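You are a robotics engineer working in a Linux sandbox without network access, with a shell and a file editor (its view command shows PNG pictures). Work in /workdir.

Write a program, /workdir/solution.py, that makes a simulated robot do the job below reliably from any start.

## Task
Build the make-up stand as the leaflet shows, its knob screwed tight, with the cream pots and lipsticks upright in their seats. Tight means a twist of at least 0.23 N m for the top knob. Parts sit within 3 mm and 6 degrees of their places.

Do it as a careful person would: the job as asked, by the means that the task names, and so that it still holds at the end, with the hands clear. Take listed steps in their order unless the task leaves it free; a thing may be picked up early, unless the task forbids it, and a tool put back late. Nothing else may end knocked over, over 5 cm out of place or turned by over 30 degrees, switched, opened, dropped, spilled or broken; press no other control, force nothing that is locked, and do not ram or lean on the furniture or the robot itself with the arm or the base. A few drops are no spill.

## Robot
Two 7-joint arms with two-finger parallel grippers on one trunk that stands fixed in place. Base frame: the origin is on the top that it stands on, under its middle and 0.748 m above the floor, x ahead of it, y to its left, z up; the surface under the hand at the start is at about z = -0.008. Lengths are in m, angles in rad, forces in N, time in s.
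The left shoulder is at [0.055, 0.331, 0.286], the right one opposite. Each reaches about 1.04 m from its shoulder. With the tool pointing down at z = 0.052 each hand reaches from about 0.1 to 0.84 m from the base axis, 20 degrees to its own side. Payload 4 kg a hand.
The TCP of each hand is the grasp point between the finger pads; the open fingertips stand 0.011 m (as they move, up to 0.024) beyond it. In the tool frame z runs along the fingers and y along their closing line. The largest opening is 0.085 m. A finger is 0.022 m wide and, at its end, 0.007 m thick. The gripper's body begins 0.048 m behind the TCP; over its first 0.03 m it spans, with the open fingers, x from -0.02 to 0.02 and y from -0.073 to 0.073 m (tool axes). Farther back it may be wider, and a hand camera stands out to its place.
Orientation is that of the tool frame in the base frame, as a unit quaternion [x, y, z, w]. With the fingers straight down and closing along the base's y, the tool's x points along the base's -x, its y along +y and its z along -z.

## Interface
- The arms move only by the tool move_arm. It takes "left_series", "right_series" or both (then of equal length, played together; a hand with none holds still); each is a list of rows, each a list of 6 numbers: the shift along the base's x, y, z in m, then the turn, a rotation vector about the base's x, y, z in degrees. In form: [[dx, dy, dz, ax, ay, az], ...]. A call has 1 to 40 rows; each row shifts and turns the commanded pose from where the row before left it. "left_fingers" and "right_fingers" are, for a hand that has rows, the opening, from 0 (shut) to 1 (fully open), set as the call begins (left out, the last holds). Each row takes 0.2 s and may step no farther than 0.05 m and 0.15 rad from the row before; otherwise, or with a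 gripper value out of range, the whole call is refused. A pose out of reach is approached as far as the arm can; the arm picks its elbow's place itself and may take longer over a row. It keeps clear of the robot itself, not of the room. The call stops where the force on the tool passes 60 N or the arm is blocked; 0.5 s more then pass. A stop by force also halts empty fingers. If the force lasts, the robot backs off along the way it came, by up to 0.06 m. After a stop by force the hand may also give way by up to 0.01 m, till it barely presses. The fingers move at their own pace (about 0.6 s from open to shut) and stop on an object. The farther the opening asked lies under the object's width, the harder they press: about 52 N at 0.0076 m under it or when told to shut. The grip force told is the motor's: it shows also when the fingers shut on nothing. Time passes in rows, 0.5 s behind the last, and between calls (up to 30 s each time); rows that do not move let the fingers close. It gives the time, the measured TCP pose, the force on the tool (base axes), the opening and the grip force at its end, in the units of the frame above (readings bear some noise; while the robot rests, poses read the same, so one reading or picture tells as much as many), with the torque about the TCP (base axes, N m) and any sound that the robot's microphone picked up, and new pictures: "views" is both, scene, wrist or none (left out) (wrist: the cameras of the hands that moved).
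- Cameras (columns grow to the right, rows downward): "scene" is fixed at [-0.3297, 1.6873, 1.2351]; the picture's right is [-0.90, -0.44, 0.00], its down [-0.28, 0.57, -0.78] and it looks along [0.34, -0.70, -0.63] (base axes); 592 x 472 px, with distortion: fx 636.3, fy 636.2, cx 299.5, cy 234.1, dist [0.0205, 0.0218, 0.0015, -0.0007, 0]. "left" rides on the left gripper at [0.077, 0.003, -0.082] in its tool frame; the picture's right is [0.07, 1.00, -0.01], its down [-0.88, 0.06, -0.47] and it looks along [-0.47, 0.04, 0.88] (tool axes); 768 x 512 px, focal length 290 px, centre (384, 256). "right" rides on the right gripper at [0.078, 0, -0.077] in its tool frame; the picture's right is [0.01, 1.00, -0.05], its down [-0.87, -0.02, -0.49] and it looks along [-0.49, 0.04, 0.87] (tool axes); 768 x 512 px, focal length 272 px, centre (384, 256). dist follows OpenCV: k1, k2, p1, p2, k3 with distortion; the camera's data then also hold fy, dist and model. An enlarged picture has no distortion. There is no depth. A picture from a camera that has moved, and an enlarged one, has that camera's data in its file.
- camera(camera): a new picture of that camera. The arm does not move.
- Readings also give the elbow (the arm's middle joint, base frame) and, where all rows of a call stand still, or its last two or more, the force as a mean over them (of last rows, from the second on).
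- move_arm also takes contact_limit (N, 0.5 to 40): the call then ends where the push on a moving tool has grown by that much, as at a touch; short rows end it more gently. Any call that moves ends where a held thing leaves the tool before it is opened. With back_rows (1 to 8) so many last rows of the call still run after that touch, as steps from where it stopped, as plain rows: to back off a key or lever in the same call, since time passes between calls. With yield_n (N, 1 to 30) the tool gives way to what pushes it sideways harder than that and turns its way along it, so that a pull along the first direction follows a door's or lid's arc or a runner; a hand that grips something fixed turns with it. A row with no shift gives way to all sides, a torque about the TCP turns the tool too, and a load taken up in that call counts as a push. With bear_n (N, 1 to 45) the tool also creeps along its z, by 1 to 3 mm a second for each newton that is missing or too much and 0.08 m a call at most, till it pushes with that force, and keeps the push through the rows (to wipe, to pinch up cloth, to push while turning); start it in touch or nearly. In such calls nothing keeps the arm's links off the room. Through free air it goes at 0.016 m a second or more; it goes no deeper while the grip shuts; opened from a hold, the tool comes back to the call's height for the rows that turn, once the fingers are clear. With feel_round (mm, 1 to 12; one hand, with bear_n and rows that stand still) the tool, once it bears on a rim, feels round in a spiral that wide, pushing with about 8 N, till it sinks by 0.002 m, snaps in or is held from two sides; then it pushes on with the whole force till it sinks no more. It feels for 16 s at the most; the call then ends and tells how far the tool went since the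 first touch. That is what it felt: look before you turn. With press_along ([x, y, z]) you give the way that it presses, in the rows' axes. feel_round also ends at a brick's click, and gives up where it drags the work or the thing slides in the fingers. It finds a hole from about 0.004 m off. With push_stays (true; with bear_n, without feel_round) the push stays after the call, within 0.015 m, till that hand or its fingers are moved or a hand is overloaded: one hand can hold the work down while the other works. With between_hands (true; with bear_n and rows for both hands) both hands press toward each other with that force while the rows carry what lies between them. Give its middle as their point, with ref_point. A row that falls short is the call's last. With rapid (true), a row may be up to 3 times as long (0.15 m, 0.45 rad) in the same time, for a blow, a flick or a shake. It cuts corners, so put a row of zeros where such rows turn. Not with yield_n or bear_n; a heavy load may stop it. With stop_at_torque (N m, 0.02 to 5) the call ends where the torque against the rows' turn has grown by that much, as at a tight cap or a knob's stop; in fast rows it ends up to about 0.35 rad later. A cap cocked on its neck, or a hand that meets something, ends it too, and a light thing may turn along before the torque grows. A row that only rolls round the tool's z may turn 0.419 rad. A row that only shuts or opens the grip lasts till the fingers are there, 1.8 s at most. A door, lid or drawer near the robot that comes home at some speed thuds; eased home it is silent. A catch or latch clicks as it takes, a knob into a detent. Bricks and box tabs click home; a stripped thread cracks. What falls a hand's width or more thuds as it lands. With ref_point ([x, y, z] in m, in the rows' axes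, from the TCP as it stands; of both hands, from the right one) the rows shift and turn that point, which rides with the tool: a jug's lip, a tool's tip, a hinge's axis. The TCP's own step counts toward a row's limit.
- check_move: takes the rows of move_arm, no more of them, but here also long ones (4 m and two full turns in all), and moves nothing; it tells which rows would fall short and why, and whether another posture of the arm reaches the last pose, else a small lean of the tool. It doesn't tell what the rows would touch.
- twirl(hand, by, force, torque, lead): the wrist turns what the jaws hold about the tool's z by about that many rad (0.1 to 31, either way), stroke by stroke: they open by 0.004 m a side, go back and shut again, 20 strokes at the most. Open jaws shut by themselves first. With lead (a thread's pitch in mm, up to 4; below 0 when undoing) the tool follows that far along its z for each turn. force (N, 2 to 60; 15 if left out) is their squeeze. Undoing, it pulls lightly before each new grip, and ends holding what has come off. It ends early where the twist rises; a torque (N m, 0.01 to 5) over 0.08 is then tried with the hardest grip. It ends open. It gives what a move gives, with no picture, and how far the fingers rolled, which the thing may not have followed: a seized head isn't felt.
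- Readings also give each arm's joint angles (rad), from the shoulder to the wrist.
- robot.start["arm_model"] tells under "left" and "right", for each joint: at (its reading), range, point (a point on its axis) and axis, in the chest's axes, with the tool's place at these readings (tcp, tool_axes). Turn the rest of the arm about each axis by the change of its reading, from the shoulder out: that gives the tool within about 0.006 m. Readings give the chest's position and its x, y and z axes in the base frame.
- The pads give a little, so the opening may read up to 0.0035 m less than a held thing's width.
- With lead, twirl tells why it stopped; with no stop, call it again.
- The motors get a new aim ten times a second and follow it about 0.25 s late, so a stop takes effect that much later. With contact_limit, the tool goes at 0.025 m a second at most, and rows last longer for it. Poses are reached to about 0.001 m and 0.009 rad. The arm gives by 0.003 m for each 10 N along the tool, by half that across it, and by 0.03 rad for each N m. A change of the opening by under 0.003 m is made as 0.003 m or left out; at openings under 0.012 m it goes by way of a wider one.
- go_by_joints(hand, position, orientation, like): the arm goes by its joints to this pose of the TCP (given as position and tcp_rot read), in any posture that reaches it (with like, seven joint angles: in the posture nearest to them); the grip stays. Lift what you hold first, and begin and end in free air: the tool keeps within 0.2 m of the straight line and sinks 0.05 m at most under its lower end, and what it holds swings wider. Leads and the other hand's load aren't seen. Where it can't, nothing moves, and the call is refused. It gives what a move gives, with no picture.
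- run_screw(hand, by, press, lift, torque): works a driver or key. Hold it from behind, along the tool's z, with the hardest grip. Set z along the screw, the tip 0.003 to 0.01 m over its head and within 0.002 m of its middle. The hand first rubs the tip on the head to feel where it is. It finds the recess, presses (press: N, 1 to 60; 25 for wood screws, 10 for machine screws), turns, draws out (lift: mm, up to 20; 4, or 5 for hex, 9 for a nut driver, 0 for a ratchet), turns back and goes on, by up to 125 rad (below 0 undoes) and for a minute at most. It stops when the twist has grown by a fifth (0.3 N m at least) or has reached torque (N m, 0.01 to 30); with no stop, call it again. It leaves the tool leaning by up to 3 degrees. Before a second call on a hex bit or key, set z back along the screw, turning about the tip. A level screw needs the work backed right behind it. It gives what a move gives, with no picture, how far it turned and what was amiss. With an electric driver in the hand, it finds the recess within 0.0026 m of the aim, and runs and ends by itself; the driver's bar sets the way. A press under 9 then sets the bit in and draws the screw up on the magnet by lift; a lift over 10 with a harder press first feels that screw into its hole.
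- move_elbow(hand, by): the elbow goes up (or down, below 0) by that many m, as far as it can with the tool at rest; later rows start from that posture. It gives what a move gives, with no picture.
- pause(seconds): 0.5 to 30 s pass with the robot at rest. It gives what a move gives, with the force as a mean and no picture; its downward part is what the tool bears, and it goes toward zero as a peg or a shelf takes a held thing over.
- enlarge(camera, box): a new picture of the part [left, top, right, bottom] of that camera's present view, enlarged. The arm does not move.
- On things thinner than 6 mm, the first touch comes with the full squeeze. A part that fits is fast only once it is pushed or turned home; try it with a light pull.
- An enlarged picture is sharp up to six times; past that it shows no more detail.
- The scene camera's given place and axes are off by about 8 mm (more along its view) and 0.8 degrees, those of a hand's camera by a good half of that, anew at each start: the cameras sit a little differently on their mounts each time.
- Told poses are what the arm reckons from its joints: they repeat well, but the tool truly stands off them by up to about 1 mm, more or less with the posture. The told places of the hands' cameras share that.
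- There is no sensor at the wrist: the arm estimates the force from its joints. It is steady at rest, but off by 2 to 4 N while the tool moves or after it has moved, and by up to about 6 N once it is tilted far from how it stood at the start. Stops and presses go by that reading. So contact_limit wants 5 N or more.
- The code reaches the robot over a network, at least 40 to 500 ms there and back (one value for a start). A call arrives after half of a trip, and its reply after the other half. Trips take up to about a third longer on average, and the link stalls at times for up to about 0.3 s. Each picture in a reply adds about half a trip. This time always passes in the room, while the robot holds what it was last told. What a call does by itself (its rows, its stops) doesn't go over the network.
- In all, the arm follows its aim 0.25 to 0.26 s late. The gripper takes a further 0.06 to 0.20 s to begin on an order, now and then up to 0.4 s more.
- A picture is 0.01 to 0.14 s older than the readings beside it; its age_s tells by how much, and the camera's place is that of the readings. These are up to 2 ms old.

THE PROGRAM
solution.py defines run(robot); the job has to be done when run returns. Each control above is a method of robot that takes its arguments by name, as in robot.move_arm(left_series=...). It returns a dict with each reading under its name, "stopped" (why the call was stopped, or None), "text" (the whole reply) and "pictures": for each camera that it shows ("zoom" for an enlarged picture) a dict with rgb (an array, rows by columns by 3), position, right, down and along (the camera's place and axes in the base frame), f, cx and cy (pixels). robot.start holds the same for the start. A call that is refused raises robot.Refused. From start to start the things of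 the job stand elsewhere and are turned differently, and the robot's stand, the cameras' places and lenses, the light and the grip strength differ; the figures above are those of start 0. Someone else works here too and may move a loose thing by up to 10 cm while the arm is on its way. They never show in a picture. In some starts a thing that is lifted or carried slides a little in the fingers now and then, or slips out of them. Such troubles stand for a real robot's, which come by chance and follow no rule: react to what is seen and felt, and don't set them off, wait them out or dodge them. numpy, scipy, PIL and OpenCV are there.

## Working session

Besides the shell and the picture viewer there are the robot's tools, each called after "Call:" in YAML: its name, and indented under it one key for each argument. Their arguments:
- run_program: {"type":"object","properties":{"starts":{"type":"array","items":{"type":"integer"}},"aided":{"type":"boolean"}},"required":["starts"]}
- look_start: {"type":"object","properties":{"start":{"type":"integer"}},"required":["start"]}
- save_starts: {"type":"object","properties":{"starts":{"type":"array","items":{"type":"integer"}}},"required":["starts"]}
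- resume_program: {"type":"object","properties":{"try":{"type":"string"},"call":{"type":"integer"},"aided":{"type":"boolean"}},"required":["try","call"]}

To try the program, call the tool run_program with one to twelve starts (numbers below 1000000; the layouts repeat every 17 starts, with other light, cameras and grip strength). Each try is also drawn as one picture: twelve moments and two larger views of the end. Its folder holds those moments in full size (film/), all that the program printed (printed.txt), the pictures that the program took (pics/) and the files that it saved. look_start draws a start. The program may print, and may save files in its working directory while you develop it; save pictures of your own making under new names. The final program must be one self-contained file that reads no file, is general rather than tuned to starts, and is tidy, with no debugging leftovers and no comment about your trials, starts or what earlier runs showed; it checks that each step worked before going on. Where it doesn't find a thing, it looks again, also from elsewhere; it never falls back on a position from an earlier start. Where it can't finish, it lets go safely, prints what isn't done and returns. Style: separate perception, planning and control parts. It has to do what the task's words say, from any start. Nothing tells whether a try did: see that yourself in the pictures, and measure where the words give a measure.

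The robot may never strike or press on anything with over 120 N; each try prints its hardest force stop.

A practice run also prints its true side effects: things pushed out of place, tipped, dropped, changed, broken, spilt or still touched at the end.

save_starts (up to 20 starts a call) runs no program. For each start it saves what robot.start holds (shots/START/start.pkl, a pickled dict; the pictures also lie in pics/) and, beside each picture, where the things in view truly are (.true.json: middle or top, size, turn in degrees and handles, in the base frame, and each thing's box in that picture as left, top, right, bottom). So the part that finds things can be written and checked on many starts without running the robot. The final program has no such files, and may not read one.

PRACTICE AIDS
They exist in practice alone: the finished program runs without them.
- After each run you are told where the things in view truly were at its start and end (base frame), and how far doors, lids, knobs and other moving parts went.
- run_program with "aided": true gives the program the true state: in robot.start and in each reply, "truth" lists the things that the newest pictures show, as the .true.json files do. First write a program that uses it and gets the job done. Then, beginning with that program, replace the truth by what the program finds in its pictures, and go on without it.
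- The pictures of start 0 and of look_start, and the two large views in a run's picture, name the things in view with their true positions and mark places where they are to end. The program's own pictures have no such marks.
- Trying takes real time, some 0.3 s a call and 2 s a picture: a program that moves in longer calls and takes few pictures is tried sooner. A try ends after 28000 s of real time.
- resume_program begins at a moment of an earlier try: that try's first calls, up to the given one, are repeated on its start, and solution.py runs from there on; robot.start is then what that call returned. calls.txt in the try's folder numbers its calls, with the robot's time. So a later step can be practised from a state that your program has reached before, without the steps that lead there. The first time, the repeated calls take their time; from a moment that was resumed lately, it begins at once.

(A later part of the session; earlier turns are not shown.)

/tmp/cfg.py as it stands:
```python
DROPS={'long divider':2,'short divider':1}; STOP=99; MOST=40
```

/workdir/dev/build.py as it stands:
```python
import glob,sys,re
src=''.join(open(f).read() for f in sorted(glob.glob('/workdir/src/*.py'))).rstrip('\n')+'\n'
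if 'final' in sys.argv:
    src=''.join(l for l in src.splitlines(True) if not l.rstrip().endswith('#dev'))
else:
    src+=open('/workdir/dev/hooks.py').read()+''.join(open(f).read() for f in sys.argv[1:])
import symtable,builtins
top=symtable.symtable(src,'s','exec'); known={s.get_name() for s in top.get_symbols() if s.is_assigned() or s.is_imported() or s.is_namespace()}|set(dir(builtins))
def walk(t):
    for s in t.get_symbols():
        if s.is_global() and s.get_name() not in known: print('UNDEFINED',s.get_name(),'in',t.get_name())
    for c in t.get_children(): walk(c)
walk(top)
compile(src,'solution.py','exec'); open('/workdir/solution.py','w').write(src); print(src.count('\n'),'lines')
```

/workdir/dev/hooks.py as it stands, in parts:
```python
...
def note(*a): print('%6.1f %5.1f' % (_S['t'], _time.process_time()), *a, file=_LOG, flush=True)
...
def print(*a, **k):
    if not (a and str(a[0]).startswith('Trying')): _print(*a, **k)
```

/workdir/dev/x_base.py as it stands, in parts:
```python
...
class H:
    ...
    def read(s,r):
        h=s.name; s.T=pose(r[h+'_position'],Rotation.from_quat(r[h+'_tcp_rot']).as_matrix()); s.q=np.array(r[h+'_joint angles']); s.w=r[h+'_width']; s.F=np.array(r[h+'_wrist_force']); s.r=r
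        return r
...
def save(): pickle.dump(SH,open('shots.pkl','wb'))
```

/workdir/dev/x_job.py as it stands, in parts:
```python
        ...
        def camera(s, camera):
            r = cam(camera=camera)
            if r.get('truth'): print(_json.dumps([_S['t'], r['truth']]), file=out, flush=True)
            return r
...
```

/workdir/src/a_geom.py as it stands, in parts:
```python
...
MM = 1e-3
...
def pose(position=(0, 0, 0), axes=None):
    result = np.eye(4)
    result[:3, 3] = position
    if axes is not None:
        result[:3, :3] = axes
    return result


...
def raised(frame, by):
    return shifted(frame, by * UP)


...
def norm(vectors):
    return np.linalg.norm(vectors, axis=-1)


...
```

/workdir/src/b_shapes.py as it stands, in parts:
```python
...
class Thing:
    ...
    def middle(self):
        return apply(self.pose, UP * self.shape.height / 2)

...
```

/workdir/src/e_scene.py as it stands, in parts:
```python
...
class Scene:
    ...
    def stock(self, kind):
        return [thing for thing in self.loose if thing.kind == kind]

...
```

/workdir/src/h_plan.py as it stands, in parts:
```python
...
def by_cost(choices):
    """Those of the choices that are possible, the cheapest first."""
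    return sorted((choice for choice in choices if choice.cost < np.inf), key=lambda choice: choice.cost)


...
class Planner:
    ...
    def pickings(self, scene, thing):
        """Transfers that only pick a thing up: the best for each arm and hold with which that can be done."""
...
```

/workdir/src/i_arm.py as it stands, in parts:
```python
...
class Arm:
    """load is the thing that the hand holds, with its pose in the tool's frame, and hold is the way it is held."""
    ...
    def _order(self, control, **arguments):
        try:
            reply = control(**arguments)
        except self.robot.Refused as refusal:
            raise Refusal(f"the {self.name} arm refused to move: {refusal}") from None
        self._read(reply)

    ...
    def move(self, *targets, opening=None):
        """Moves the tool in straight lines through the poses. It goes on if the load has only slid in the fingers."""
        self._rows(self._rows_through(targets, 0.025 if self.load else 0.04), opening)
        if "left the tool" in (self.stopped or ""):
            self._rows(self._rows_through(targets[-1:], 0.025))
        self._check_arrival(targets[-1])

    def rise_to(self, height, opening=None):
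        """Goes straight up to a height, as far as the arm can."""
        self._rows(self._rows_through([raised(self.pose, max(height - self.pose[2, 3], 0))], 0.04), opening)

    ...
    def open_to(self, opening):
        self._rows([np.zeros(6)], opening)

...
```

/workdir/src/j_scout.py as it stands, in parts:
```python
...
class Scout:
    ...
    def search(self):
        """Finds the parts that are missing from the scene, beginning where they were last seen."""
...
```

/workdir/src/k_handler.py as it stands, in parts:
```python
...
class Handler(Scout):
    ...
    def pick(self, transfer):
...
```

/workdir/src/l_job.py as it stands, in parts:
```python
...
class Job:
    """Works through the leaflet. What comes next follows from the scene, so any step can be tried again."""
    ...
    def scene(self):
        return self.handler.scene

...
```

```bash
cd /workdir; cp solution.py /tmp/final_046.py; cat > solution.py <<'E'
def run(robot):
    s=robot.start; h=min(('left','right'),key=lambda h:s[h+'_position'][2]); w0=s[h+'_width']; print(h,s[h+'_position'],s[h+'_tcp_rot'],w0,s[h+'_wrist_force'])
    print([(t['centre'],t['size']) for t in s.get('truth',[]) if 'pot' in t['name']])
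    w=w0-.008
    def go(x): 
        r=robot.move_arm(**{h+'_series':[[0]*6],h+'_fingers':x/.085}); return r
    for u in (.8,1.13,1.46,1.79,2.12,2.45):
        r=go(w-u*1e-3); p=robot.pause(seconds=.5)
        print('ask %.2f w %.1f f %.1f | w %.1f f %.1f'%(w*1e3-u,r[h+'_width']*1e3,r[h+'_gripper_force'],p[h+'_width']*1e3,p[h+'_gripper_force']),r[h+'_wrist_force'],[l for l in r['text'].split('\n') if 'ound' in l])
        go(w+.004)
E
```

```text
(no output)
```

Call:
resume_program:
  try: "046_start236"
  call: 314
  aided: true

```text
start 236: the program ran to its end; ended at 469 s after 18 calls; force stops 0; side effects: the hand isn't clear of mu jar1; picture: runs/047_start236/film.png
truly, at the start (base frame, m): stand foot middle [0.306, -0.056, 0.071], turned -100.0 degrees; large tier middle [0.522, 0.184, 0.007], turned -106.0 degrees; small tier middle [0.389, -0.406, 0.007], turned -132.0 degrees; square sleeve middle [0.397, -0.278, 0.028], turned 171.0 degrees; long divider middle [0.207, -0.278, 0.017], turned -165.0 degrees; long divider middle [0.198, -0.245, 0.017], turned -165.0 degrees; long divider middle [0.368, 0.252, 0.017], turned -13.0 degrees; long divider middle [0.34, 0.154, 0.017], turned -12.0 degrees; short divider middle [0.189, -0.212, 0.013], turned 15.0 degrees; short divider middle [0.355, 0.221, 0.013], turned 168.0 degrees; short divider middle [0.216, -0.311, 0.013], turned -165.0 degrees; short divider middle [0.337, 0.19, 0.013], turned -12.0 degrees; cream pot middle [0.231, 0.159, 0.011], turned -24.0 degrees; lipstick middle [0.132, -0.182, 0.027], turned 107.0 degrees; cream pot middle [0.107, 0.123, 0.011], turned 172.0 degrees; lipstick middle [0.266, -0.387, 0.027], turned -8.0 degrees
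truly, at the end (base frame, m): stand foot middle [0.306, -0.056, 0.071], turned -100.0 degrees; large tier middle [0.306, -0.056, 0.024], turned -99.0 degrees; small tier middle [0.389, -0.406, 0.007], turned -132.0 degrees; square sleeve middle [0.397, -0.278, 0.028], turned 171.0 degrees; long divider middle [0.315, -0.004, 0.033], turned -99.0 degrees; long divider middle [0.254, -0.047, 0.033], turned -9.0 degrees; long divider middle [0.357, -0.064, 0.033], turned -10.0 degrees; long divider middle [0.298, -0.108, 0.033], turned -99.0 degrees; short divider middle [0.189, -0.211, 0.013], turned 15.0 degrees; short divider middle [0.355, 0.221, 0.013], turned 168.0 degrees; short divider middle [0.215, -0.31, 0.013], turned -165.0 degrees; short divider middle [0.337, 0.191, 0.013], turned -12.0 degrees; cream pot middle [0.231, 0.159, 0.011], turned -24.0 degrees; lipstick middle [0.132, -0.182, 0.027], turned 107.0 degrees; cream pot middle [0.107, 0.124, 0.011], turned 172.0 degrees; lipstick middle [0.266, -0.387, 0.027], turned -8.0 degrees
left [0.1127, 0.1184, 0.0304] [0.897, -0.355, -0.243, -0.097] 0.0476 [0.1, -0.6, 2.0]
[([0.231, 0.159, 0.011], [0.04, 0.04, 0.036]), ([0.107, 0.123, 0.011], [0.04, 0.04, 0.036])]
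ask 38.80 w 39.1 f 1.1 | w 39.1 f 1.1 [0.4, -0.6, 2.3] []
ask 38.47 w 39.4 f 0.2 | w 39.4 f 0.8 [0.1, -0.8, 2.1] []
ask 38.14 w 38.8 f 1.2 | w 39.1 f 1.5 [0.3, -0.6, 2.4] []
ask 37.81 w 38.8 f 2.1 | w 38.8 f 2.4 [0.2, -0.7, 2.5] []
ask 37.48 w 38.4 f 2.4 | w 38.4 f 3.3 [0.2, -0.8, 2.3] []
ask 37.15 w 38.4 f 3.2 | w 38.4 f 2.8 [0.2, -0.7, 2.5] []
```

```bash
cd /workdir; cat > solution.py <<'E'
def run(robot):
    s=robot.start
    for h in ('left','right'): print(h,s[h+'_position'],s[h+'_width'],s[h+'_gripper_force'],s[h+'_wrist_force'])
E
ls runs/046_start236/pics/*.json | sed 's/.*\///' | sort -n | sed -n '95,190p' | tr '\n' ' '; python - <<'E'
import glob,json,os
F=sorted(glob.glob('/workdir/runs/046_start236/pics/*.json'),key=lambda f:int(os.path.basename(f).split('_')[0]))
print(open(F[100]).read()[:600])
E
```

```text
318_zoom.json 320_zoom.json 334_zoom.json 335_zoom.json 339_zoom.json 342_zoom.json 347_left.json 348_zoom.json 350_zoom.json 370_left.json 371_zoom.json 373_zoom.json 392_left.json 393_zoom.json 395_zoom.json 414_left.json 415_zoom.json 417_zoom.json 436_left.json 437_zoom.json 439_zoom.json 457_left.json 458_zoom.json 460_zoom.json 479_left.json 480_zoom.json 482_zoom.json 501_left.json 502_zoom.json 504_zoom.json 522_left.json 523_zoom.json 525_zoom.json 539_zoom.json 540_zoom.json 544_zoom.json 547_zoom.json 551_left.json 552_zoom.json 554_zoom.json 568_zoom.json 569_zoom.json 573_zoom.json 576_zoom.json 586_right.json 588_zoom.json 590_zoom.json 612_right.json 613_zoom.json 615_zoom.json 635_zoom.json 636_zoom.json 640_zoom.json 643_zoom.json 648_right.json 649_zoom.json 651_zoom.json 659_zoom.json 660_zoom.json 661_zoom.json 666_zoom.json 669_zoom.json 674_right.json 675_zoom.json 677_zoom.json 685_zoom.json 687_zoom.json 688_zoom.json 693_zoom.json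 697_zoom.json 701_right.json 703_zoom.json 705_zoom.json 707_zoom.json 715_zoom.json 716_zoom.json 720_zoom.json 724_zoom.json 726_zoom.json 730_right.json 732_zoom.json 734_zoom.json 736_zoom.json 746_zoom.json 747_zoom.json 751_zoom.json 755_zoom.json 757_zoom.json 761_right.json 763_zoom.json 765_zoom.json 767_zoom.json 776_right.json 779_right.json 780_zoom.json 781_zoom.json {"position": [0.197, 0.0511, 0.131], "right": [-0.7169, -0.6971, 0.0092], "down": [-0.4155, 0.4379, 0.7973], "along": [-0.5598, 0.5677, -0.6036], "f": 264.0, "cx": 384.0, "cy": 256.0, "age_s": 0.036}
```

Call:
resume_program:
  try: "046_start236"
  call: 489

```text
start 236: the program ran to its end; ended at 620 s after 0 calls; force stops 0; side effects: mu jar1 broken; mu jar0 is still touched; picture: runs/048_start236/film.png
truly, at the start (base frame, m): stand foot middle [0.306, -0.056, 0.071], turned -100.0 degrees; large tier middle [0.522, 0.184, 0.007], turned -106.0 degrees; small tier middle [0.389, -0.406, 0.007], turned -132.0 degrees; square sleeve middle [0.397, -0.278, 0.028], turned 171.0 degrees; long divider middle [0.207, -0.278, 0.017], turned -165.0 degrees; long divider middle [0.198, -0.245, 0.017], turned -165.0 degrees; long divider middle [0.368, 0.252, 0.017], turned -13.0 degrees; long divider middle [0.34, 0.154, 0.017], turned -12.0 degrees; short divider middle [0.189, -0.212, 0.013], turned 15.0 degrees; short divider middle [0.355, 0.221, 0.013], turned 168.0 degrees; short divider middle [0.216, -0.311, 0.013], turned -165.0 degrees; short divider middle [0.337, 0.19, 0.013], turned -12.0 degrees; cream pot middle [0.231, 0.159, 0.011], turned -24.0 degrees; lipstick middle [0.132, -0.182, 0.027], turned 107.0 degrees; cream pot middle [0.107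, 0.123, 0.011], turned 172.0 degrees; lipstick middle [0.266, -0.387, 0.027], turned -8.0 degrees
truly, at the end (base frame, m): stand foot middle [0.306, -0.056, 0.071], turned -100.0 degrees; large tier middle [0.306, -0.056, 0.024], turned -99.0 degrees; small tier middle [0.389, -0.406, 0.007], turned -132.0 degrees; square sleeve middle [0.397, -0.278, 0.028], turned 171.0 degrees; long divider middle [0.254, -0.047, 0.033], turned -9.0 degrees; long divider middle [0.357, -0.064, 0.033], turned -10.0 degrees; long divider middle [0.298, -0.108, 0.033], turned -99.0 degrees; short divider middle [0.189, -0.211, 0.013], turned 15.0 degrees; short divider middle [0.355, 0.221, 0.013], turned 168.0 degrees; short divider middle [0.215, -0.31, 0.013], turned -165.0 degrees; short divider middle [0.337, 0.191, 0.013], turned -12.0 degrees; cream pot middle [0.231, 0.158, 0.011], turned -23.0 degrees; lipstick middle [0.132, -0.182, 0.027], turned 107.0 degrees; cream pot middle [0.108, 0.122, 0.011], turned 171.0 degrees; lipstick middle [0.266, -0.387, 0.027], turned -8.0 degrees; cream pot middle [0.338, -0.101, 0.031], turned 150.0 degrees
left [0.238, 0.1591, 0.0309] 0.0388 1.3 [0.1, 0.0, 2.5]
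right [0.1996, -0.5727, 0.4558] 0.0136 0.0 [-0.3, 0.5, -1.3]
```

Call:
resume_program:
  try: "046_start236"
  call: 326

```text
start 236: the program ran to its end; ended at 463 s after 0 calls; force stops 0; side effects: mu jar1 broken; the hand isn't clear of mu jar1; picture: runs/049_start236/film.png
truly, at the start (base frame, m): stand foot middle [0.306, -0.056, 0.071], turned -100.0 degrees; large tier middle [0.522, 0.184, 0.007], turned -106.0 degrees; small tier middle [0.389, -0.406, 0.007], turned -132.0 degrees; square sleeve middle [0.397, -0.278, 0.028], turned 171.0 degrees; long divider middle [0.207, -0.278, 0.017], turned -165.0 degrees; long divider middle [0.198, -0.245, 0.017], turned -165.0 degrees; long divider middle [0.368, 0.252, 0.017], turned -13.0 degrees; long divider middle [0.34, 0.154, 0.017], turned -12.0 degrees; short divider middle [0.189, -0.212, 0.013], turned 15.0 degrees; short divider middle [0.355, 0.221, 0.013], turned 168.0 degrees; short divider middle [0.216, -0.311, 0.013], turned -165.0 degrees; short divider middle [0.337, 0.19, 0.013], turned -12.0 degrees; cream pot middle [0.231, 0.159, 0.011], turned -24.0 degrees; lipstick middle [0.132, -0.182, 0.027], turned 107.0 degrees; cream pot middle [0.107, 0.123, 0.011], turned 172.0 degrees; lipstick middle [0.266, -0.387, 0.027], turned -8.0 degrees
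truly, at the end (base frame, m): stand foot middle [0.306, -0.056, 0.071], turned -100.0 degrees; large tier middle [0.306, -0.056, 0.024], turned -99.0 degrees; small tier middle [0.389, -0.406, 0.007], turned -132.0 degrees; square sleeve middle [0.397, -0.278, 0.028], turned 171.0 degrees; long divider middle [0.254, -0.047, 0.033], turned -9.0 degrees; long divider middle [0.357, -0.064, 0.033], turned -10.0 degrees; long divider middle [0.298, -0.108, 0.033], turned -99.0 degrees; short divider middle [0.189, -0.211, 0.013], turned 15.0 degrees; short divider middle [0.355, 0.221, 0.013], turned 168.0 degrees; short divider middle [0.215, -0.31, 0.013], turned -165.0 degrees; short divider middle [0.337, 0.191, 0.013], turned -12.0 degrees; cream pot middle [0.231, 0.159, 0.011], turned -24.0 degrees; lipstick middle [0.132, -0.182, 0.027], turned 107.0 degrees; cream pot middle [0.107, 0.124, 0.011], turned 172.0 degrees; lipstick middle [0.266, -0.387, 0.027], turned -8.0 degrees; cream pot middle [0.338, -0.101, 0.031], turned 150.0 degrees
left [0.113, 0.118, 0.0309] 0.0381 0.0 [0.0, 0.2, 1.9]
right [0.1996, -0.5727, 0.4558] 0.0136 0.0 [-0.2, 0.7, -1.5]
```

```bash
cd /workdir; python - <<'E'
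from PIL import Image
d='runs/046_start236/pics/'
N=['350','373','395','417','439','460','482','504','590','615']
ims=[Image.open(d+n+'_zoom.png').convert('RGB').resize((256,256)) for n in N]
o=Image.new('RGB',(256*5,512))
for i,m in enumerate(ims): o.paste(m,(i%5*256,i//5*256))
o.save('/tmp/m.png')
E
```

```text
(no output)
```

View /tmp/m.png

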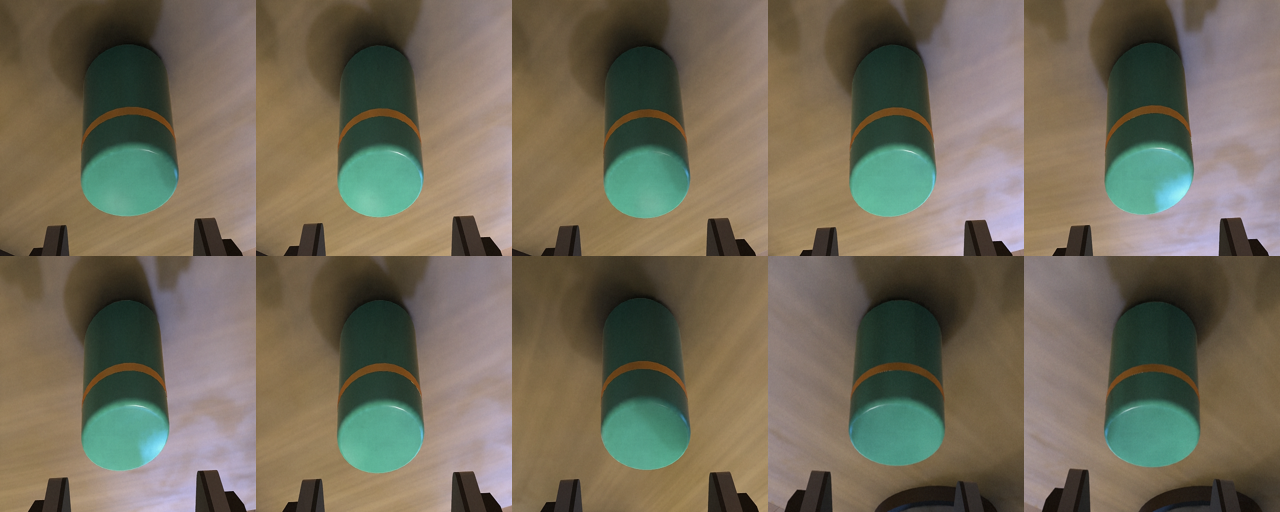

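Call:
resume_program:
  try: "046_start236"
  call: 319

```text
start 236: the program ran to its end; ended at 456 s after 0 calls; force stops 0; side effects: mu jar1 is still touched; picture: runs/050_start236/film.png
truly, at the start (base frame, m): stand foot middle [0.306, -0.056, 0.071], turned -100.0 degrees; large tier middle [0.522, 0.184, 0.007], turned -106.0 degrees; small tier middle [0.389, -0.406, 0.007], turned -132.0 degrees; square sleeve middle [0.397, -0.278, 0.028], turned 171.0 degrees; long divider middle [0.207, -0.278, 0.017], turned -165.0 degrees; long divider middle [0.198, -0.245, 0.017], turned -165.0 degrees; long divider middle [0.368, 0.252, 0.017], turned -13.0 degrees; long divider middle [0.34, 0.154, 0.017], turned -12.0 degrees; short divider middle [0.189, -0.212, 0.013], turned 15.0 degrees; short divider middle [0.355, 0.221, 0.013], turned 168.0 degrees; short divider middle [0.216, -0.311, 0.013], turned -165.0 degrees; short divider middle [0.337, 0.19, 0.013], turned -12.0 degrees; cream pot middle [0.231, 0.159, 0.011], turned -24.0 degrees; lipstick middle [0.132, -0.182, 0.027], turned 107.0 degrees; cream pot middle [0.107, 0.123, 0.011], turned 172.0 degrees; lipstick middle [0.266, -0.387, 0.027], turned -8.0 degrees
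truly, at the end (base frame, m): stand foot middle [0.306, -0.056, 0.071], turned -100.0 degrees; large tier middle [0.306, -0.056, 0.024], turned -99.0 degrees; small tier middle [0.389, -0.406, 0.007], turned -132.0 degrees; square sleeve middle [0.397, -0.278, 0.028], turned 171.0 degrees; long divider middle [0.254, -0.047, 0.033], turned -9.0 degrees; long divider middle [0.357, -0.064, 0.033], turned -10.0 degrees; long divider middle [0.298, -0.108, 0.033], turned -99.0 degrees; short divider middle [0.189, -0.211, 0.013], turned 15.0 degrees; short divider middle [0.355, 0.221, 0.013], turned 168.0 degrees; short divider middle [0.215, -0.31, 0.013], turned -165.0 degrees; short divider middle [0.337, 0.191, 0.013], turned -12.0 degrees; cream pot middle [0.231, 0.159, 0.011], turned -24.0 degrees; lipstick middle [0.132, -0.182, 0.027], turned 107.0 degrees; cream pot middle [0.107, 0.124, 0.011], turned 172.0 degrees; lipstick middle [0.266, -0.387, 0.027], turned -8.0 degrees; cream pot middle [0.338, -0.101, 0.031], turned 150.0 degrees
left [0.1129, 0.1182, 0.0306] 0.0388 1.6 [0.3, -0.7, 2.3]
right [0.1996, -0.5727, 0.4558] 0.0136 0.0 [-0.2, 0.8, -1.5]
```

```bash
cd /workdir; cat > solution.py <<'E'
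def run(robot):
    h='left'; w=.0396
    def go(x): return robot.move_arm(**{h+'_series':[[0]*6],h+'_fingers':x/.085})
    for u,n in ((1.79,8),(2.12,8),(2.45,8),(4,3),(6,3),(8,2)):
        o=[]
        for k in range(n):
            a=go(w+.004); r=go(w-u*1e-3); o.append('%.1f>%.1f:%.1f'%(a[h+'_width']*1e3,r[h+'_width']*1e3,r[h+'_gripper_force']))
            if u==1.79 and k==0: print(r['text'][:1500].replace('\n',' | '))
        print(u,' '.join(o))
E
```

```text
(no output)
```

Call:
resume_program:
  try: "046_start236"
  call: 320

```text
start 236: the program ran to its end; ended at 521 s after 64 calls; force stops 0; side effects: mu jar1 broken; mu jar1 is still touched; picture: runs/051_start236/film.png
truly, at the start (base frame, m): stand foot middle [0.306, -0.056, 0.071], turned -100.0 degrees; large tier middle [0.522, 0.184, 0.007], turned -106.0 degrees; small tier middle [0.389, -0.406, 0.007], turned -132.0 degrees; square sleeve middle [0.397, -0.278, 0.028], turned 171.0 degrees; long divider middle [0.207, -0.278, 0.017], turned -165.0 degrees; long divider middle [0.198, -0.245, 0.017], turned -165.0 degrees; long divider middle [0.368, 0.252, 0.017], turned -13.0 degrees; long divider middle [0.34, 0.154, 0.017], turned -12.0 degrees; short divider middle [0.189, -0.212, 0.013], turned 15.0 degrees; short divider middle [0.355, 0.221, 0.013], turned 168.0 degrees; short divider middle [0.216, -0.311, 0.013], turned -165.0 degrees; short divider middle [0.337, 0.19, 0.013], turned -12.0 degrees; cream pot middle [0.231, 0.159, 0.011], turned -24.0 degrees; lipstick middle [0.132, -0.182, 0.027], turned 107.0 degrees; cream pot middle [0.107, 0.123, 0.011], turned 172.0 degrees; lipstick middle [0.266, -0.387, 0.027], turned -8.0 degrees
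truly, at the end (base frame, m): stand foot middle [0.306, -0.056, 0.071], turned -100.0 degrees; large tier middle [0.306, -0.056, 0.024], turned -99.0 degrees; small tier middle [0.389, -0.406, 0.007], turned -132.0 degrees; square sleeve middle [0.397, -0.278, 0.028], turned 171.0 degrees; long divider middle [0.254, -0.047, 0.033], turned -9.0 degrees; long divider middle [0.357, -0.064, 0.033], turned -10.0 degrees; long divider middle [0.298, -0.108, 0.033], turned -99.0 degrees; short divider middle [0.189, -0.211, 0.013], turned 15.0 degrees; short divider middle [0.355, 0.221, 0.013], turned 168.0 degrees; short divider middle [0.215, -0.31, 0.013], turned -165.0 degrees; short divider middle [0.337, 0.191, 0.013], turned -12.0 degrees; cream pot middle [0.231, 0.159, 0.011], turned -24.0 degrees; lipstick middle [0.132, -0.182, 0.027], turned 107.0 degrees; cream pot middle [0.107, 0.123, 0.011], turned 172.0 degrees; lipstick middle [0.266, -0.387, 0.027], turned -8.0 degrees; cream pot middle [0.338, -0.101, 0.031], turned 150.0 degrees
time_s: 458.4 | left_position: [0.1129, 0.1182, 0.0306] | left_tcp_rot: [0.898, -0.355, -0.244, -0.096] | left_wrist_force: [0.1, -0.7, 2.5] | left_mean force: [0.18, -0.69, 2.26] | left_moment: [0.16, -0.06, -0.11] | left_width: 0.0388 | left_gripper_force: 2.3 | left_joint angles: [1.068, 0.724, -0.021, 2.155, -0.218, 0.778, -0.14] | left_elbow: [0.1989, 0.0878, 0.6009] | right_position: [0.1996, -0.5727, 0.4558] | right_tcp_rot: [0.867, -0.499, 0.001, -0.001] | right_wrist_force: [-0.3, 0.7, -1.4] | right_mean force: [-0.26, 0.72, -1.41] | right_moment: [-0.08, -0.04, -0.03] | right_width: 0.0136 | right_gripper_force: 0.1 | right_joint angles: [-1.025, -0.07, 0.03, 1.449, -0.002, 1.761, 0.01] | right_elbow: [0.04, -0.3081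, 0.706] | left joints allow a turn about the tool's z of: [4.887, -3.665] | chest position: [-0.0001, -0.0001, 0.2858] | chest axes: [[1.0, 0.0, 0.0], [0.0, 1.0, 0.0], [0.0, 0.0, 1.0]]
1.79 43.5>38.8:2.3 43.5>38.4:2.7 43.2>37.7:0.1 43.5>37.7:0.1 43.5>37.7:0.0 43.5>37.7:0.1 43.5>37.7:0.0 43.5>37.7:0.1
2.12 43.5>37.7:0.0 43.5>37.7:0.0 43.5>37.7:0.0 43.5>37.7:0.1 43.5>37.7:0.1 43.5>37.7:0.0 43.5>37.7:0.0 43.5>37.7:0.1
2.45 43.5>37.7:0.1 43.5>37.7:0.1 43.5>37.7:0.0 43.5>37.7:0.0 43.5>37.7:0.1 43.5>37.7:0.0 43.5>37.7:0.0 43.5>37.7:0.0
4 43.5>35.7:0.3 43.5>35.7:0.0 43.5>35.7:0.1
6 43.5>34.3:2.4 43.9>34.3:2.8 43.9>33.7:0.0
8 43.5>31.6:0.1 43.5>31.6:0.0
```

```bash
cd /workdir; cat > solution.py <<'E'
def run(robot):
    h='left'
    def go(x,dz=0): return robot.move_arm(**{h+'_series':[[0,0,dz,0,0,0]],h+'_fingers':x/85})
    W=lambda r:'%.1f'%(r[h+'_width']*1e3)
    F=lambda r:W(r)+':%.1f'%r[h+'_gripper_force']
    go(48); go(48,.04); go(48,.02)
    o=[]
    for k in range(28):
        x=40.2-k*.15; go(44); o.append('%.2f>%s'%(x,W(go(x))))
    print(' '.join(o))
    for far in (41.5,42.5,44,47,52):
        print(far,[ (W(go(far)),W(go(38.2)))[1] for k in range(6)])
    go(48); go(48,-.04); go(48,-.02)
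    for x in (39.4,39.1,38.8,38.47,38.14):
        print(x,' '.join((go(43.6),F(go(x)))[1] for k in range(10)))
E
```

```text
(no output)
```

Call:
resume_program:
  try: "046_start236"
  call: 320

```text
start 236: the program ran to its end; ended at 682 s after 222 calls; force stops 0; side effects: mu jar1 broken; the hand isn't clear of mu jar1; picture: runs/052_start236/film.png
truly, at the start (base frame, m): stand foot middle [0.306, -0.056, 0.071], turned -100.0 degrees; large tier middle [0.522, 0.184, 0.007], turned -106.0 degrees; small tier middle [0.389, -0.406, 0.007], turned -132.0 degrees; square sleeve middle [0.397, -0.278, 0.028], turned 171.0 degrees; long divider middle [0.207, -0.278, 0.017], turned -165.0 degrees; long divider middle [0.198, -0.245, 0.017], turned -165.0 degrees; long divider middle [0.368, 0.252, 0.017], turned -13.0 degrees; long divider middle [0.34, 0.154, 0.017], turned -12.0 degrees; short divider middle [0.189, -0.212, 0.013], turned 15.0 degrees; short divider middle [0.355, 0.221, 0.013], turned 168.0 degrees; short divider middle [0.216, -0.311, 0.013], turned -165.0 degrees; short divider middle [0.337, 0.19, 0.013], turned -12.0 degrees; cream pot middle [0.231, 0.159, 0.011], turned -24.0 degrees; lipstick middle [0.132, -0.182, 0.027], turned 107.0 degrees; cream pot middle [0.107, 0.123, 0.011], turned 172.0 degrees; lipstick middle [0.266, -0.387, 0.027], turned -8.0 degrees
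truly, at the end (base frame, m): stand foot middle [0.306, -0.056, 0.071], turned -100.0 degrees; large tier middle [0.306, -0.056, 0.024], turned -99.0 degrees; small tier middle [0.389, -0.406, 0.007], turned -132.0 degrees; square sleeve middle [0.397, -0.278, 0.028], turned 171.0 degrees; long divider middle [0.254, -0.047, 0.033], turned -9.0 degrees; long divider middle [0.357, -0.064, 0.033], turned -10.0 degrees; long divider middle [0.298, -0.108, 0.033], turned -99.0 degrees; short divider middle [0.189, -0.211, 0.013], turned 15.0 degrees; short divider middle [0.355, 0.221, 0.013], turned 168.0 degrees; short divider middle [0.215, -0.31, 0.013], turned -165.0 degrees; short divider middle [0.337, 0.191, 0.013], turned -12.0 degrees; cream pot middle [0.231, 0.159, 0.011], turned -24.0 degrees; lipstick middle [0.132, -0.182, 0.027], turned 107.0 degrees; cream pot middle [0.107, 0.125, 0.011], turned 172.0 degrees; lipstick middle [0.266, -0.387, 0.027], turned -8.0 degrees; cream pot middle [0.338, -0.101, 0.031], turned 150.0 degrees
40.20>40.8 40.05>39.4 39.90>39.4 39.75>39.4 39.60>39.4 39.45>39.4 39.30>39.4 39.15>39.4 39.00>38.8 38.85>38.8 38.70>38.8 38.55>38.8 38.40>38.8 38.25>38.8 38.10>37.7 37.95>37.7 37.80>37.7 37.65>37.7 37.50>37.7 37.35>37.7 37.20>37.7 37.05>36.7 36.90>36.7 36.75>36.7 36.60>36.7 36.45>36.7 36.30>36.7 36.15>35.7
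41.5 ['38.8', '38.8', '38.8', '38.8', '38.8', '38.8']
42.5 ['38.8', '38.8', '38.8', '38.8', '38.8', '38.8']
44 ['38.8', '38.8', '38.8', '38.8', '38.8', '38.8']
47 ['38.8', '38.8', '38.8', '38.8', '38.8', '38.8']
52 ['38.8', '38.8', '38.8', '38.8', '38.8', '38.8']
39.4 40.1:0.2 40.1:0.0 40.1:0.1 40.1:0.1 40.1:0.0 40.1:0.0 40.1:0.1 40.1:0.0 40.1:0.0 40.1:0.1
39.1 39.1:0.9 39.4:0.4 39.4:0.4 39.4:0.6 40.1:0.1 39.1:1.1 39.1:1.2 39.4:0.2 39.4:0.7 40.1:0.8
38.8 39.1:1.1 39.1:0.2 39.4:0.4 39.1:1.4 39.1:0.8 39.4:0.5 39.4:0.7 39.1:1.7 39.1:0.7 39.4:0.4
38.47 39.1:1.6 39.1:0.8 38.4:0.0 38.4:0.0 38.4:0.1 38.4:0.0 38.4:0.0 38.4:0.0 38.4:0.1 38.4:0.0
38.14 38.4:0.0 38.4:0.0 38.4:0.0 38.4:0.1 38.4:0.0 38.4:0.1 38.4:0.1 38.4:0.1 38.4:0.0 38.4:0.0
```

```bash
cd /workdir; cat > solution.py <<'E'
def run(robot):
    h='left'
    def go(x,dz=0,n=1): return robot.move_arm(**{h+'_series':[[0,0,dz,0,0,0]]*n,h+'_fingers':x/85})
    W=lambda r:'%.1f'%(r[h+'_width']*1e3)
    F=lambda r:W(r)+':%.1f'%r[h+'_gripper_force']
    print(robot.start[h+'_tcp_rot'])
    def pot(): return [(t['centre'],t['tilt']) for t in robot.camera(camera=h)['truth'] if 'pot' in t['name'] and abs(t['centre'][0]-.231)<.03]
    for x in (39.6,38.65):
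        go(44); print(x,F(go(x)),F(go(x,.006)),pot(),[F(go(x)) for k in range(8)],pot()); go(x,-.006)
    for x,n in ((38.65,20),(37.65,30),(36.7,30),(35.7,10)):
        o=[]
        for k in range(n):
            go(43.6); r=go(x); o.append('%.1f'%r[h+'_gripper_force'])
            if x<38 and r[h+'_gripper_force']<.3: print(x,' '.join(o),'BROKE'); return
        print(x,' '.join(o))
E
```

```text
(no output)
```

Call:
resume_program:
  try: "046_start236"
  call: 489
  aided: true

```text
start 236: the program ran to its end; ended at 681 s after 70 calls; force stops 0; side effects: mu jar0 broken; mu jar1 broken; the hand isn't clear of mu jar0; picture: runs/053_start236/film.png
truly, at the start (base frame, m): stand foot middle [0.306, -0.056, 0.071], turned -100.0 degrees; large tier middle [0.522, 0.184, 0.007], turned -106.0 degrees; small tier middle [0.389, -0.406, 0.007], turned -132.0 degrees; square sleeve middle [0.397, -0.278, 0.028], turned 171.0 degrees; long divider middle [0.207, -0.278, 0.017], turned -165.0 degrees; long divider middle [0.198, -0.245, 0.017], turned -165.0 degrees; long divider middle [0.368, 0.252, 0.017], turned -13.0 degrees; long divider middle [0.34, 0.154, 0.017], turned -12.0 degrees; short divider middle [0.189, -0.212, 0.013], turned 15.0 degrees; short divider middle [0.355, 0.221, 0.013], turned 168.0 degrees; short divider middle [0.216, -0.311, 0.013], turned -165.0 degrees; short divider middle [0.337, 0.19, 0.013], turned -12.0 degrees; cream pot middle [0.231, 0.159, 0.011], turned -24.0 degrees; lipstick middle [0.132, -0.182, 0.027], turned 107.0 degrees; cream pot middle [0.107, 0.123, 0.011], turned 172.0 degrees; lipstick middle [0.266, -0.387, 0.027], turned -8.0 degrees
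truly, at the end (base frame, m): stand foot middle [0.306, -0.056, 0.071], turned -100.0 degrees; large tier middle [0.306, -0.056, 0.024], turned -99.0 degrees; small tier middle [0.389, -0.406, 0.007], turned -132.0 degrees; square sleeve middle [0.397, -0.278, 0.028], turned 171.0 degrees; long divider middle [0.254, -0.047, 0.033], turned -9.0 degrees; long divider middle [0.357, -0.064, 0.033], turned -10.0 degrees; long divider middle [0.298, -0.108, 0.033], turned -99.0 degrees; short divider middle [0.189, -0.211, 0.013], turned 15.0 degrees; short divider middle [0.355, 0.221, 0.013], turned 168.0 degrees; short divider middle [0.215, -0.31, 0.013], turned -165.0 degrees; short divider middle [0.337, 0.191, 0.013], turned -12.0 degrees; cream pot middle [0.23, 0.158, 0.011], turned -22.0 degrees; lipstick middle [0.132, -0.182, 0.027], turned 107.0 degrees; cream pot middle [0.108, 0.122, 0.011], turned 171.0 degrees; lipstick middle [0.266, -0.387, 0.027], turned -8.0 degrees; cream pot middle [0.338, -0.101, 0.031], turned 150.0 degrees
[0.965, 0.052, -0.258, 0.015]
39.6 40.1:0.0 40.1:0.1 [([0.231, 0.158, 0.011], 0)] ['40.1:0.2', '40.1:0.0', '40.1:0.1', '40.1:0.1', '40.1:0.1', '40.1:0.0', '40.1:0.1', '40.1:0.0'] [([0.231, 0.158, 0.011], 0)]
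38.65 39.1:0.7 39.1:0.4 [([0.231, 0.158, 0.017], 0)] ['39.1:0.9', '39.1:1.3', '39.1:1.0', '39.1:0.8', '39.1:0.8', '39.1:1.2', '39.1:0.9', '39.1:0.8'] [([0.231, 0.158, 0.016], 0)]
38.65 1.6 1.1 0.9 0.4 1.2 1.5 0.8 0.7 0.4 1.5 0.2 0.6 0.0 1.0 1.2 1.0 0.0 0.7 0.9 1.0
37.65 0.0 BROKE
```

```bash
cd /workdir; cat > solution.py <<'E'
import itertools
def run(robot):
    H=('left','right')
    def go(x): return robot.move_arm(**{h+'_series':[[0]*6] for h in H},**{h+'_fingers':x/85 for h in H})
    o=[]
    for k in range(90):
        x=45.5-k*.1; go(x+5); r=go(x); o.append((x,[r[h+'_width']*1e3 for h in H]))
    r=go(0); r=go(0); print([r[h+'_gripper_force'] for h in H])
    for i in (0,1): print(' '.join('%.1f>%.1f'%(next(g)[0],k) for k,g in itertools.groupby(o,key=lambda e:round(e[1][i],1))))
E
```

```text
(no output)
```

Call:
run_program:
  starts: [236,90,92]
  aided: true

```text
start 236: the program ran to its end; ended at 179 s after 182 calls; force stops 0; side effects: none; picture: runs/054_start236/film.png
truly, at the start (base frame, m): stand foot middle [0.306, -0.056, 0.071], turned -100.0 degrees; large tier middle [0.522, 0.184, 0.007], turned -106.0 degrees; small tier middle [0.389, -0.406, 0.007], turned -132.0 degrees; square sleeve middle [0.397, -0.278, 0.028], turned 171.0 degrees; long divider middle [0.207, -0.278, 0.017], turned -165.0 degrees; long divider middle [0.198, -0.245, 0.017], turned -165.0 degrees; long divider middle [0.368, 0.252, 0.017], turned -13.0 degrees; long divider middle [0.34, 0.154, 0.017], turned -12.0 degrees; short divider middle [0.189, -0.212, 0.013], turned 15.0 degrees; short divider middle [0.355, 0.221, 0.013], turned 168.0 degrees; short divider middle [0.216, -0.311, 0.013], turned -165.0 degrees; short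 divider middle [0.337, 0.19, 0.013], turned -12.0 degrees; cream pot middle [0.231, 0.159, 0.011], turned -24.0 degrees; lipstick middle [0.132, -0.182, 0.027], turned 107.0 degrees; cream pot middle [0.107, 0.123, 0.011], turned 172.0 degrees; lipstick middle [0.266, -0.387, 0.027], turned -8.0 degrees
truly, at the end (base frame, m): stand foot middle [0.306, -0.056, 0.071], turned -100.0 degrees; large tier middle [0.522, 0.184, 0.007], turned -106.0 degrees; small tier middle [0.389, -0.406, 0.007], turned -132.0 degrees; square sleeve middle [0.397, -0.278, 0.028], turned 171.0 degrees; long divider middle [0.207, -0.278, 0.017], turned -165.0 degrees; long divider middle [0.198, -0.245, 0.017], turned -165.0 degrees; long divider middle [0.368, 0.252, 0.017], turned -13.0 degrees; long divider middle [0.34, 0.154, 0.017], turned -12.0 degrees; short divider middle [0.189, -0.212, 0.013], turned 15.0 degrees; short divider middle [0.355, 0.221, 0.013], turned 168.0 degrees; short divider middle [0.216, -0.311, 0.013], turned -165.0 degrees; short divider middle [0.337, 0.19, 0.013], turned -12.0 degrees; cream pot middle [0.231, 0.159, 0.011], turned -24.0 degrees; lipstick middle [0.132, -0.182, 0.027], turned 107.0 degrees; cream pot middle [0.107, 0.123, 0.011], turned 172.0 degrees; lipstick middle [0.266, -0.387, 0.027], turned -8.0 degrees
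[25.4, 24.8]
45.5>45.2 44.6>44.5 43.6>43.2 42.6>42.5 41.6>41.1 40.6>40.5 39.6>39.1 38.6>38.4 37.6>37.1
45.5>45.2 44.6>44.5 43.6>43.2 42.6>42.5 41.6>41.1 40.6>40.5 39.6>39.1 38.6>38.4 37.6>37.1

start 90: the program ran to its end; ended at 202 s after 182 calls; force stops 0; side effects: none; picture: runs/054_start90/film.png
truly, at the start (base frame, m): stand foot middle [0.373, 0.157, 0.076], turned -152.0 degrees; large tier middle [0.477, 0.443, 0.007], turned -76.0 degrees; small tier middle [0.456, -0.109, 0.007], turned 178.0 degrees; square sleeve middle [0.162, -0.147, 0.03], turned 87.0 degrees; long divider middle [0.289, 0.497, 0.018], turned -12.0 degrees; long divider middle [0.313, -0.121, 0.018], turned 1.0 degrees; long divider middle [0.273, 0.426, 0.018], turned -15.0 degrees; long divider middle [0.312, -0.193, 0.018], turned 1.0 degrees; short divider middle [0.313, -0.085, 0.014], turned -1.0 degrees; short divider middle [0.312, -0.157, 0.014], turned 179.0 degrees; short divider middle [0.276, 0.462, 0.014], turned 165.0 degrees; short divider middle [0.259, 0.392, 0.014], turned -15.0 degrees; cream pot middle [0.225, -0.004, 0.011], turned -87.0 degrees; lipstick middle [0.21, -0.05, 0.028], turned 83.0 degrees; cream pot middle [0.194, 0.199, 0.011], turned -106.0 degrees; lipstick middle [0.115, -0.104, 0.028], turned 99.0 degrees
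truly, at the end (base frame, m): stand foot middle [0.373, 0.157, 0.076], turned -152.0 degrees; large tier middle [0.477, 0.443, 0.007], turned -76.0 degrees; small tier middle [0.456, -0.109, 0.007], turned 178.0 degrees; square sleeve middle [0.162, -0.147, 0.03], turned 87.0 degrees; long divider middle [0.289, 0.497, 0.018], turned -12.0 degrees; long divider middle [0.313, -0.121, 0.018], turned 1.0 degrees; long divider middle [0.273, 0.426, 0.018], turned -15.0 degrees; long divider middle [0.312, -0.193, 0.018], turned 1.0 degrees; short divider middle [0.313, -0.085, 0.014], turned -1.0 degrees; short divider middle [0.312, -0.157, 0.014], turned 179.0 degrees; short divider middle [0.276, 0.462, 0.014], turned 165.0 degrees; short divider middle [0.259, 0.392, 0.014], turned -15.0 degrees; cream pot middle [0.225, -0.004, 0.011], turned -87.0 degrees; lipstick middle [0.21, -0.05, 0.028], turned 83.0 degrees; cream pot middle [0.194, 0.199, 0.011], turned -106.0 degrees; lipstick middle [0.115, -0.104, 0.028], turned 99.0 degrees
[71.7, 63.6]
45.5>45.1 45.3>45.6 44.8>44.5 43.9>43.7 43.4>44.0 43.3>43.7 43.2>44.0 43.1>42.8 42.2>42.0 42.0>41.7 41.1>40.9 40.2>40.0 39.3>38.9 38.6>39.2 38.5>38.9 38.2>37.5 37.3>38.1 37.1>36.7
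45.5>45.1 45.2>45.6 44.8>45.1 44.7>44.5 43.7>43.7 43.6>43.1 42.6>42.3 41.6>41.2 40.6>40.3 39.5>40.0 39.4>39.2 38.6>38.4 37.7>37.5 37.6>37.2 37.0>37.5 36.8>37.2 36.6>36.4

start 92: the program ran to its end; ended at 189 s after 182 calls; force stops 0; side effects: none; picture: runs/054_start92/film.png
truly, at the start (base frame, m): stand foot middle [0.433, 0.1, 0.079], turned -73.0 degrees; large tier middle [0.52, 0.312, 0.01], turned -108.0 degrees; small tier middle [0.46, -0.275, 0.01], turned -100.0 degrees; square sleeve middle [0.527, 0.031, 0.033], turned -161.0 degrees; long divider middle [0.254, 0.254, 0.021], turned 9.0 degrees; long divider middle [0.269, 0.22, 0.021], turned 10.0 degrees; long divider middle [0.265, 0.182, 0.021], turned 9.0 degrees; long divider middle [0.27, 0.147, 0.021], turned 9.0 degrees; short divider middle [0.308, -0.179, 0.017], turned -16.0 degrees; short divider middle [0.298, -0.214, 0.017], turned -16.0 degrees; short divider middle [0.281, -0.247, 0.017], turned -14.0 degrees; short divider middle [0.278, -0.284, 0.017], turned -16.0 degrees; cream pot middle [0.444, -0.05, 0.014], turned 159.0 degrees; lipstick middle [0.26, -0.078, 0.031], turned 60.0 degrees; cream pot middle [0.49, -0.157, 0.014], turned -57.0 degrees; lipstick middle [0.209, -0.047, 0.031], turned -112.0 degrees
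truly, at the end (base frame, m): stand foot middle [0.433, 0.1, 0.079], turned -73.0 degrees; large tier middle [0.52, 0.312, 0.01], turned -108.0 degrees; small tier middle [0.46, -0.275, 0.01], turned -100.0 degrees; square sleeve middle [0.527, 0.031, 0.033], turned -161.0 degrees; long divider middle [0.254, 0.254, 0.021], turned 9.0 degrees; long divider middle [0.269, 0.22, 0.021], turned 10.0 degrees; long divider middle [0.265, 0.182, 0.021], turned 9.0 degrees; long divider middle [0.27, 0.147, 0.021], turned 9.0 degrees; short divider middle [0.308, -0.179, 0.017], turned -16.0 degrees; short divider middle [0.298, -0.214, 0.017], turned -16.0 degrees; short divider middle [0.281, -0.247, 0.017], turned -14.0 degrees; short divider middle [0.278, -0.284, 0.017], turned -16.0 degrees; cream pot middle [0.444, -0.05, 0.014], turned 159.0 degrees; lipstick middle [0.26, -0.078, 0.031], turned 60.0 degrees; cream pot middle [0.49, -0.157, 0.014], turned -57.0 degrees; lipstick middle [0.209, -0.047, 0.031], turned -112.0 degrees
[28.2, 27.4]
45.5>45.2 44.6>44.4 43.6>43.2 42.7>42.4 41.6>41.2 40.6>40.4 39.6>39.2 38.6>38.4 37.6>37.2 36.6>36.4
45.5>45.2 44.6>44.4 43.6>43.2 42.7>42.4 41.6>41.2 40.6>40.4 39.6>39.2 38.6>38.4 37.6>37.2 36.6>36.4
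```

```bash
cd /workdir; cat > dev/pots2.py <<'E'
import glob,re,sys,numpy as np,collections
rows=[]
for run in [r for a in sys.argv[1:] for r in sorted(glob.glob('/workdir/runs/'+a+'_*'))]:
    try: L=open(run+'/log.txt').read().split('\n')
    except: continue
    c=[l for l in L if 'calibrated' in l]
    if not c: continue
    sc=float(re.search(r'\} (\S+)',c[-1])[1]); W=42.4*sc; D=collections.defaultdict(list); G=[]; fin=[]
    for i,l in enumerate(L):
        x=re.search(r' w (\S+) g (\S+)',l)
        if x: G.append(float(x[2]))
        if 'PICK' in l and ' pot ' in l:
            seq=[]
            for m in L[i+1:i+60]:
                if 'PICK' in m or 'TROUBLE' in m or 'LEFT' in m: break
                x=re.search(r' w (\S+) g (\S+)',m)
                if x and W-4<float(x[1])<W+.5: seq.append((W-float(x[1]),float(x[2])))
            for u,f in seq: D[round(u,1)].append(f)
            if seq: fin.append(np.mean(seq[-6:],axis=0))
    if D: rows.append((max(G),run[-11:].replace('_start',':'),sc,' '.join('%.1f:%.1f'%(u,np.mean(D[u])) for u in sorted(D))))
for r in sorted(rows): print('%.0f %s %.3f | %s'%r)
E
python dev/pots2.py 040 041 043 044 045
```

```text
32 043:68 1.004 | 0.3:0.6 0.6:1.8 0.9:1.8
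32 045:68 1.004 | 0.3:1.8 0.6:1.8 0.9:2.1
32 045:84 0.978 | 0.3:2.0 0.6:2.1
33 044:84 0.978 | 0.3:2.1 0.6:1.9
35 043:67 0.978 | 0.2:1.6 0.7:2.2
35 044:71 1.076 | 0.3:2.3
36 043:64 1.073 | 0.3:0.6 0.8:1.9
39 044:92 1.009 | 0.4:0.5 0.8:0.9 1.2:1.3 1.6:2.0
41 041:49 0.945 | 0.6:1.2 0.9:1.8 1.3:1.6
43 045:81 1.075 | 0.5:2.2 0.8:2.3
44 043:85 1.003 | 0.5:1.7 0.9:2.3
44 045:85 1.004 | 0.6:2.0 1.0:2.7
49 044:69 1.069 | 0.5:2.1 0.9:2.3
52 041:52 1.070 | 0.2:0.2 0.6:0.3 0.9:1.1 1.5:1.9 1.8:2.0
61 043:93 0.949 | 0.2:0.3 0.5:0.9 1.1:1.3 1.5:2.1
61 045:93 0.950 | 0.3:0.2 0.6:1.0 1.2:1.3 1.6:2.2
62 044:75 1.009 | 0.3:2.6
62 044:63 1.048 | 0.3:2.6 0.9:3.3
64 041:60 0.939 | 0.2:0.0 0.6:1.6 0.9:2.4
64 043:70 1.041 | 0.5:0.1 0.9:0.5 1.3:2.0 1.7:2.4
67 040:56 1.006 | 0.4:0.1 0.7:3.3
67 041:51 1.004 | 0.3:0.1 1.0:2.1
72 041:59 0.948 | 0.2:1.2 0.6:3.1
76 045:77 0.938 | 0.3:0.1 0.6:0.5 0.9:1.9 1.4:2.4
86 045:74 0.995 | 0.0:0.0 0.8:2.0 1.2:3.8
90 044:90 1.007 | 0.4:1.0 0.7:3.4 1.0:4.2
92 041:57 0.993 | 0.4:2.2 0.8:4.0
96 041:58 1.008 | 0.3:0.4 0.6:1.5 1.1:2.5
```

```bash
cd /workdir; cat > dev/x_pots.py <<'E'
class _Done(Exception): pass
def _gently(self, width):
    n = self.name
    def z(): 
        T = [t['centre'] for t in self.robot.camera(camera=n)['truth'] if 'pot' in t['name'] and norm(np.array(t['centre'])[:2] - self.pose[:2, 3]) < .03]
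        return T[0][2] * 1e3 if T else np.nan
    out, lifts, most = [], 0, 0
    for under in np.arange(0.2, 3.3, 0.12) * MM:
        self.open_to(width + 4 * MM); self.open_to(width - under); F = [self.squeeze]
        for _ in range(2): self._order(self.robot.pause, seconds=0.5); F.append(self.squeeze)
        f = np.mean(F); s = '%.1f/%.1f:%.1f' % (under / MM, (width - self.width) / MM, f)
        if f > .3 and lifts < 2 and f < 1.4:
            z0 = z()
            if z0 == z0:
                p = self.pose; self.move(raised(p, .008)); z1 = z(); self._order(self.robot.pause, seconds=15); z2 = z()
                s += '(L%.0f,%.0f)' % (z1 - z0, z2 - z0); self.move(raised(p, max(.008 - (z2 - z0) * MM, 0))); lifts += 1
        out.append(s); most = max(most, f)
        if most > 1.5 and f < .2 and width - self.width > 1.3 * MM: out.append('BROKE'); break
    note('POTS', n, ' '.join(out)); self.open_to(width + .008); self.rise_to(self.pose[2, 3] + .06)
    raise _Done
Arm.grip_gently = _gently
_adv0 = Job._advance
def _adv(self):
    if not (self.explored and self.sought): return _adv0(self)
    for pot in self.scene.stock('pot'):
        with contextlib.suppress(_Done, Trouble, IndexError):
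            self.handler.pick(by_cost(self.planner.pickings(self.scene, pot))[0])
    self.finished = True
Job._advance = _adv
_holds0 = holds
def holds(thing, u):
    H = _holds0(thing, u)
    if thing.kind == 'pot': H[0].costs = (np.abs(np.arange(-50, 51, 10)) - (20 if thing.middle[1] > 0.1 else 30)) ** 2 / 100
    return H
E
echo "MOST=40" > /tmp/cfg.py; python dev/build.py /tmp/cfg.py dev/x_job.py dev/x_pots.py
```

```text
3063 lines
```

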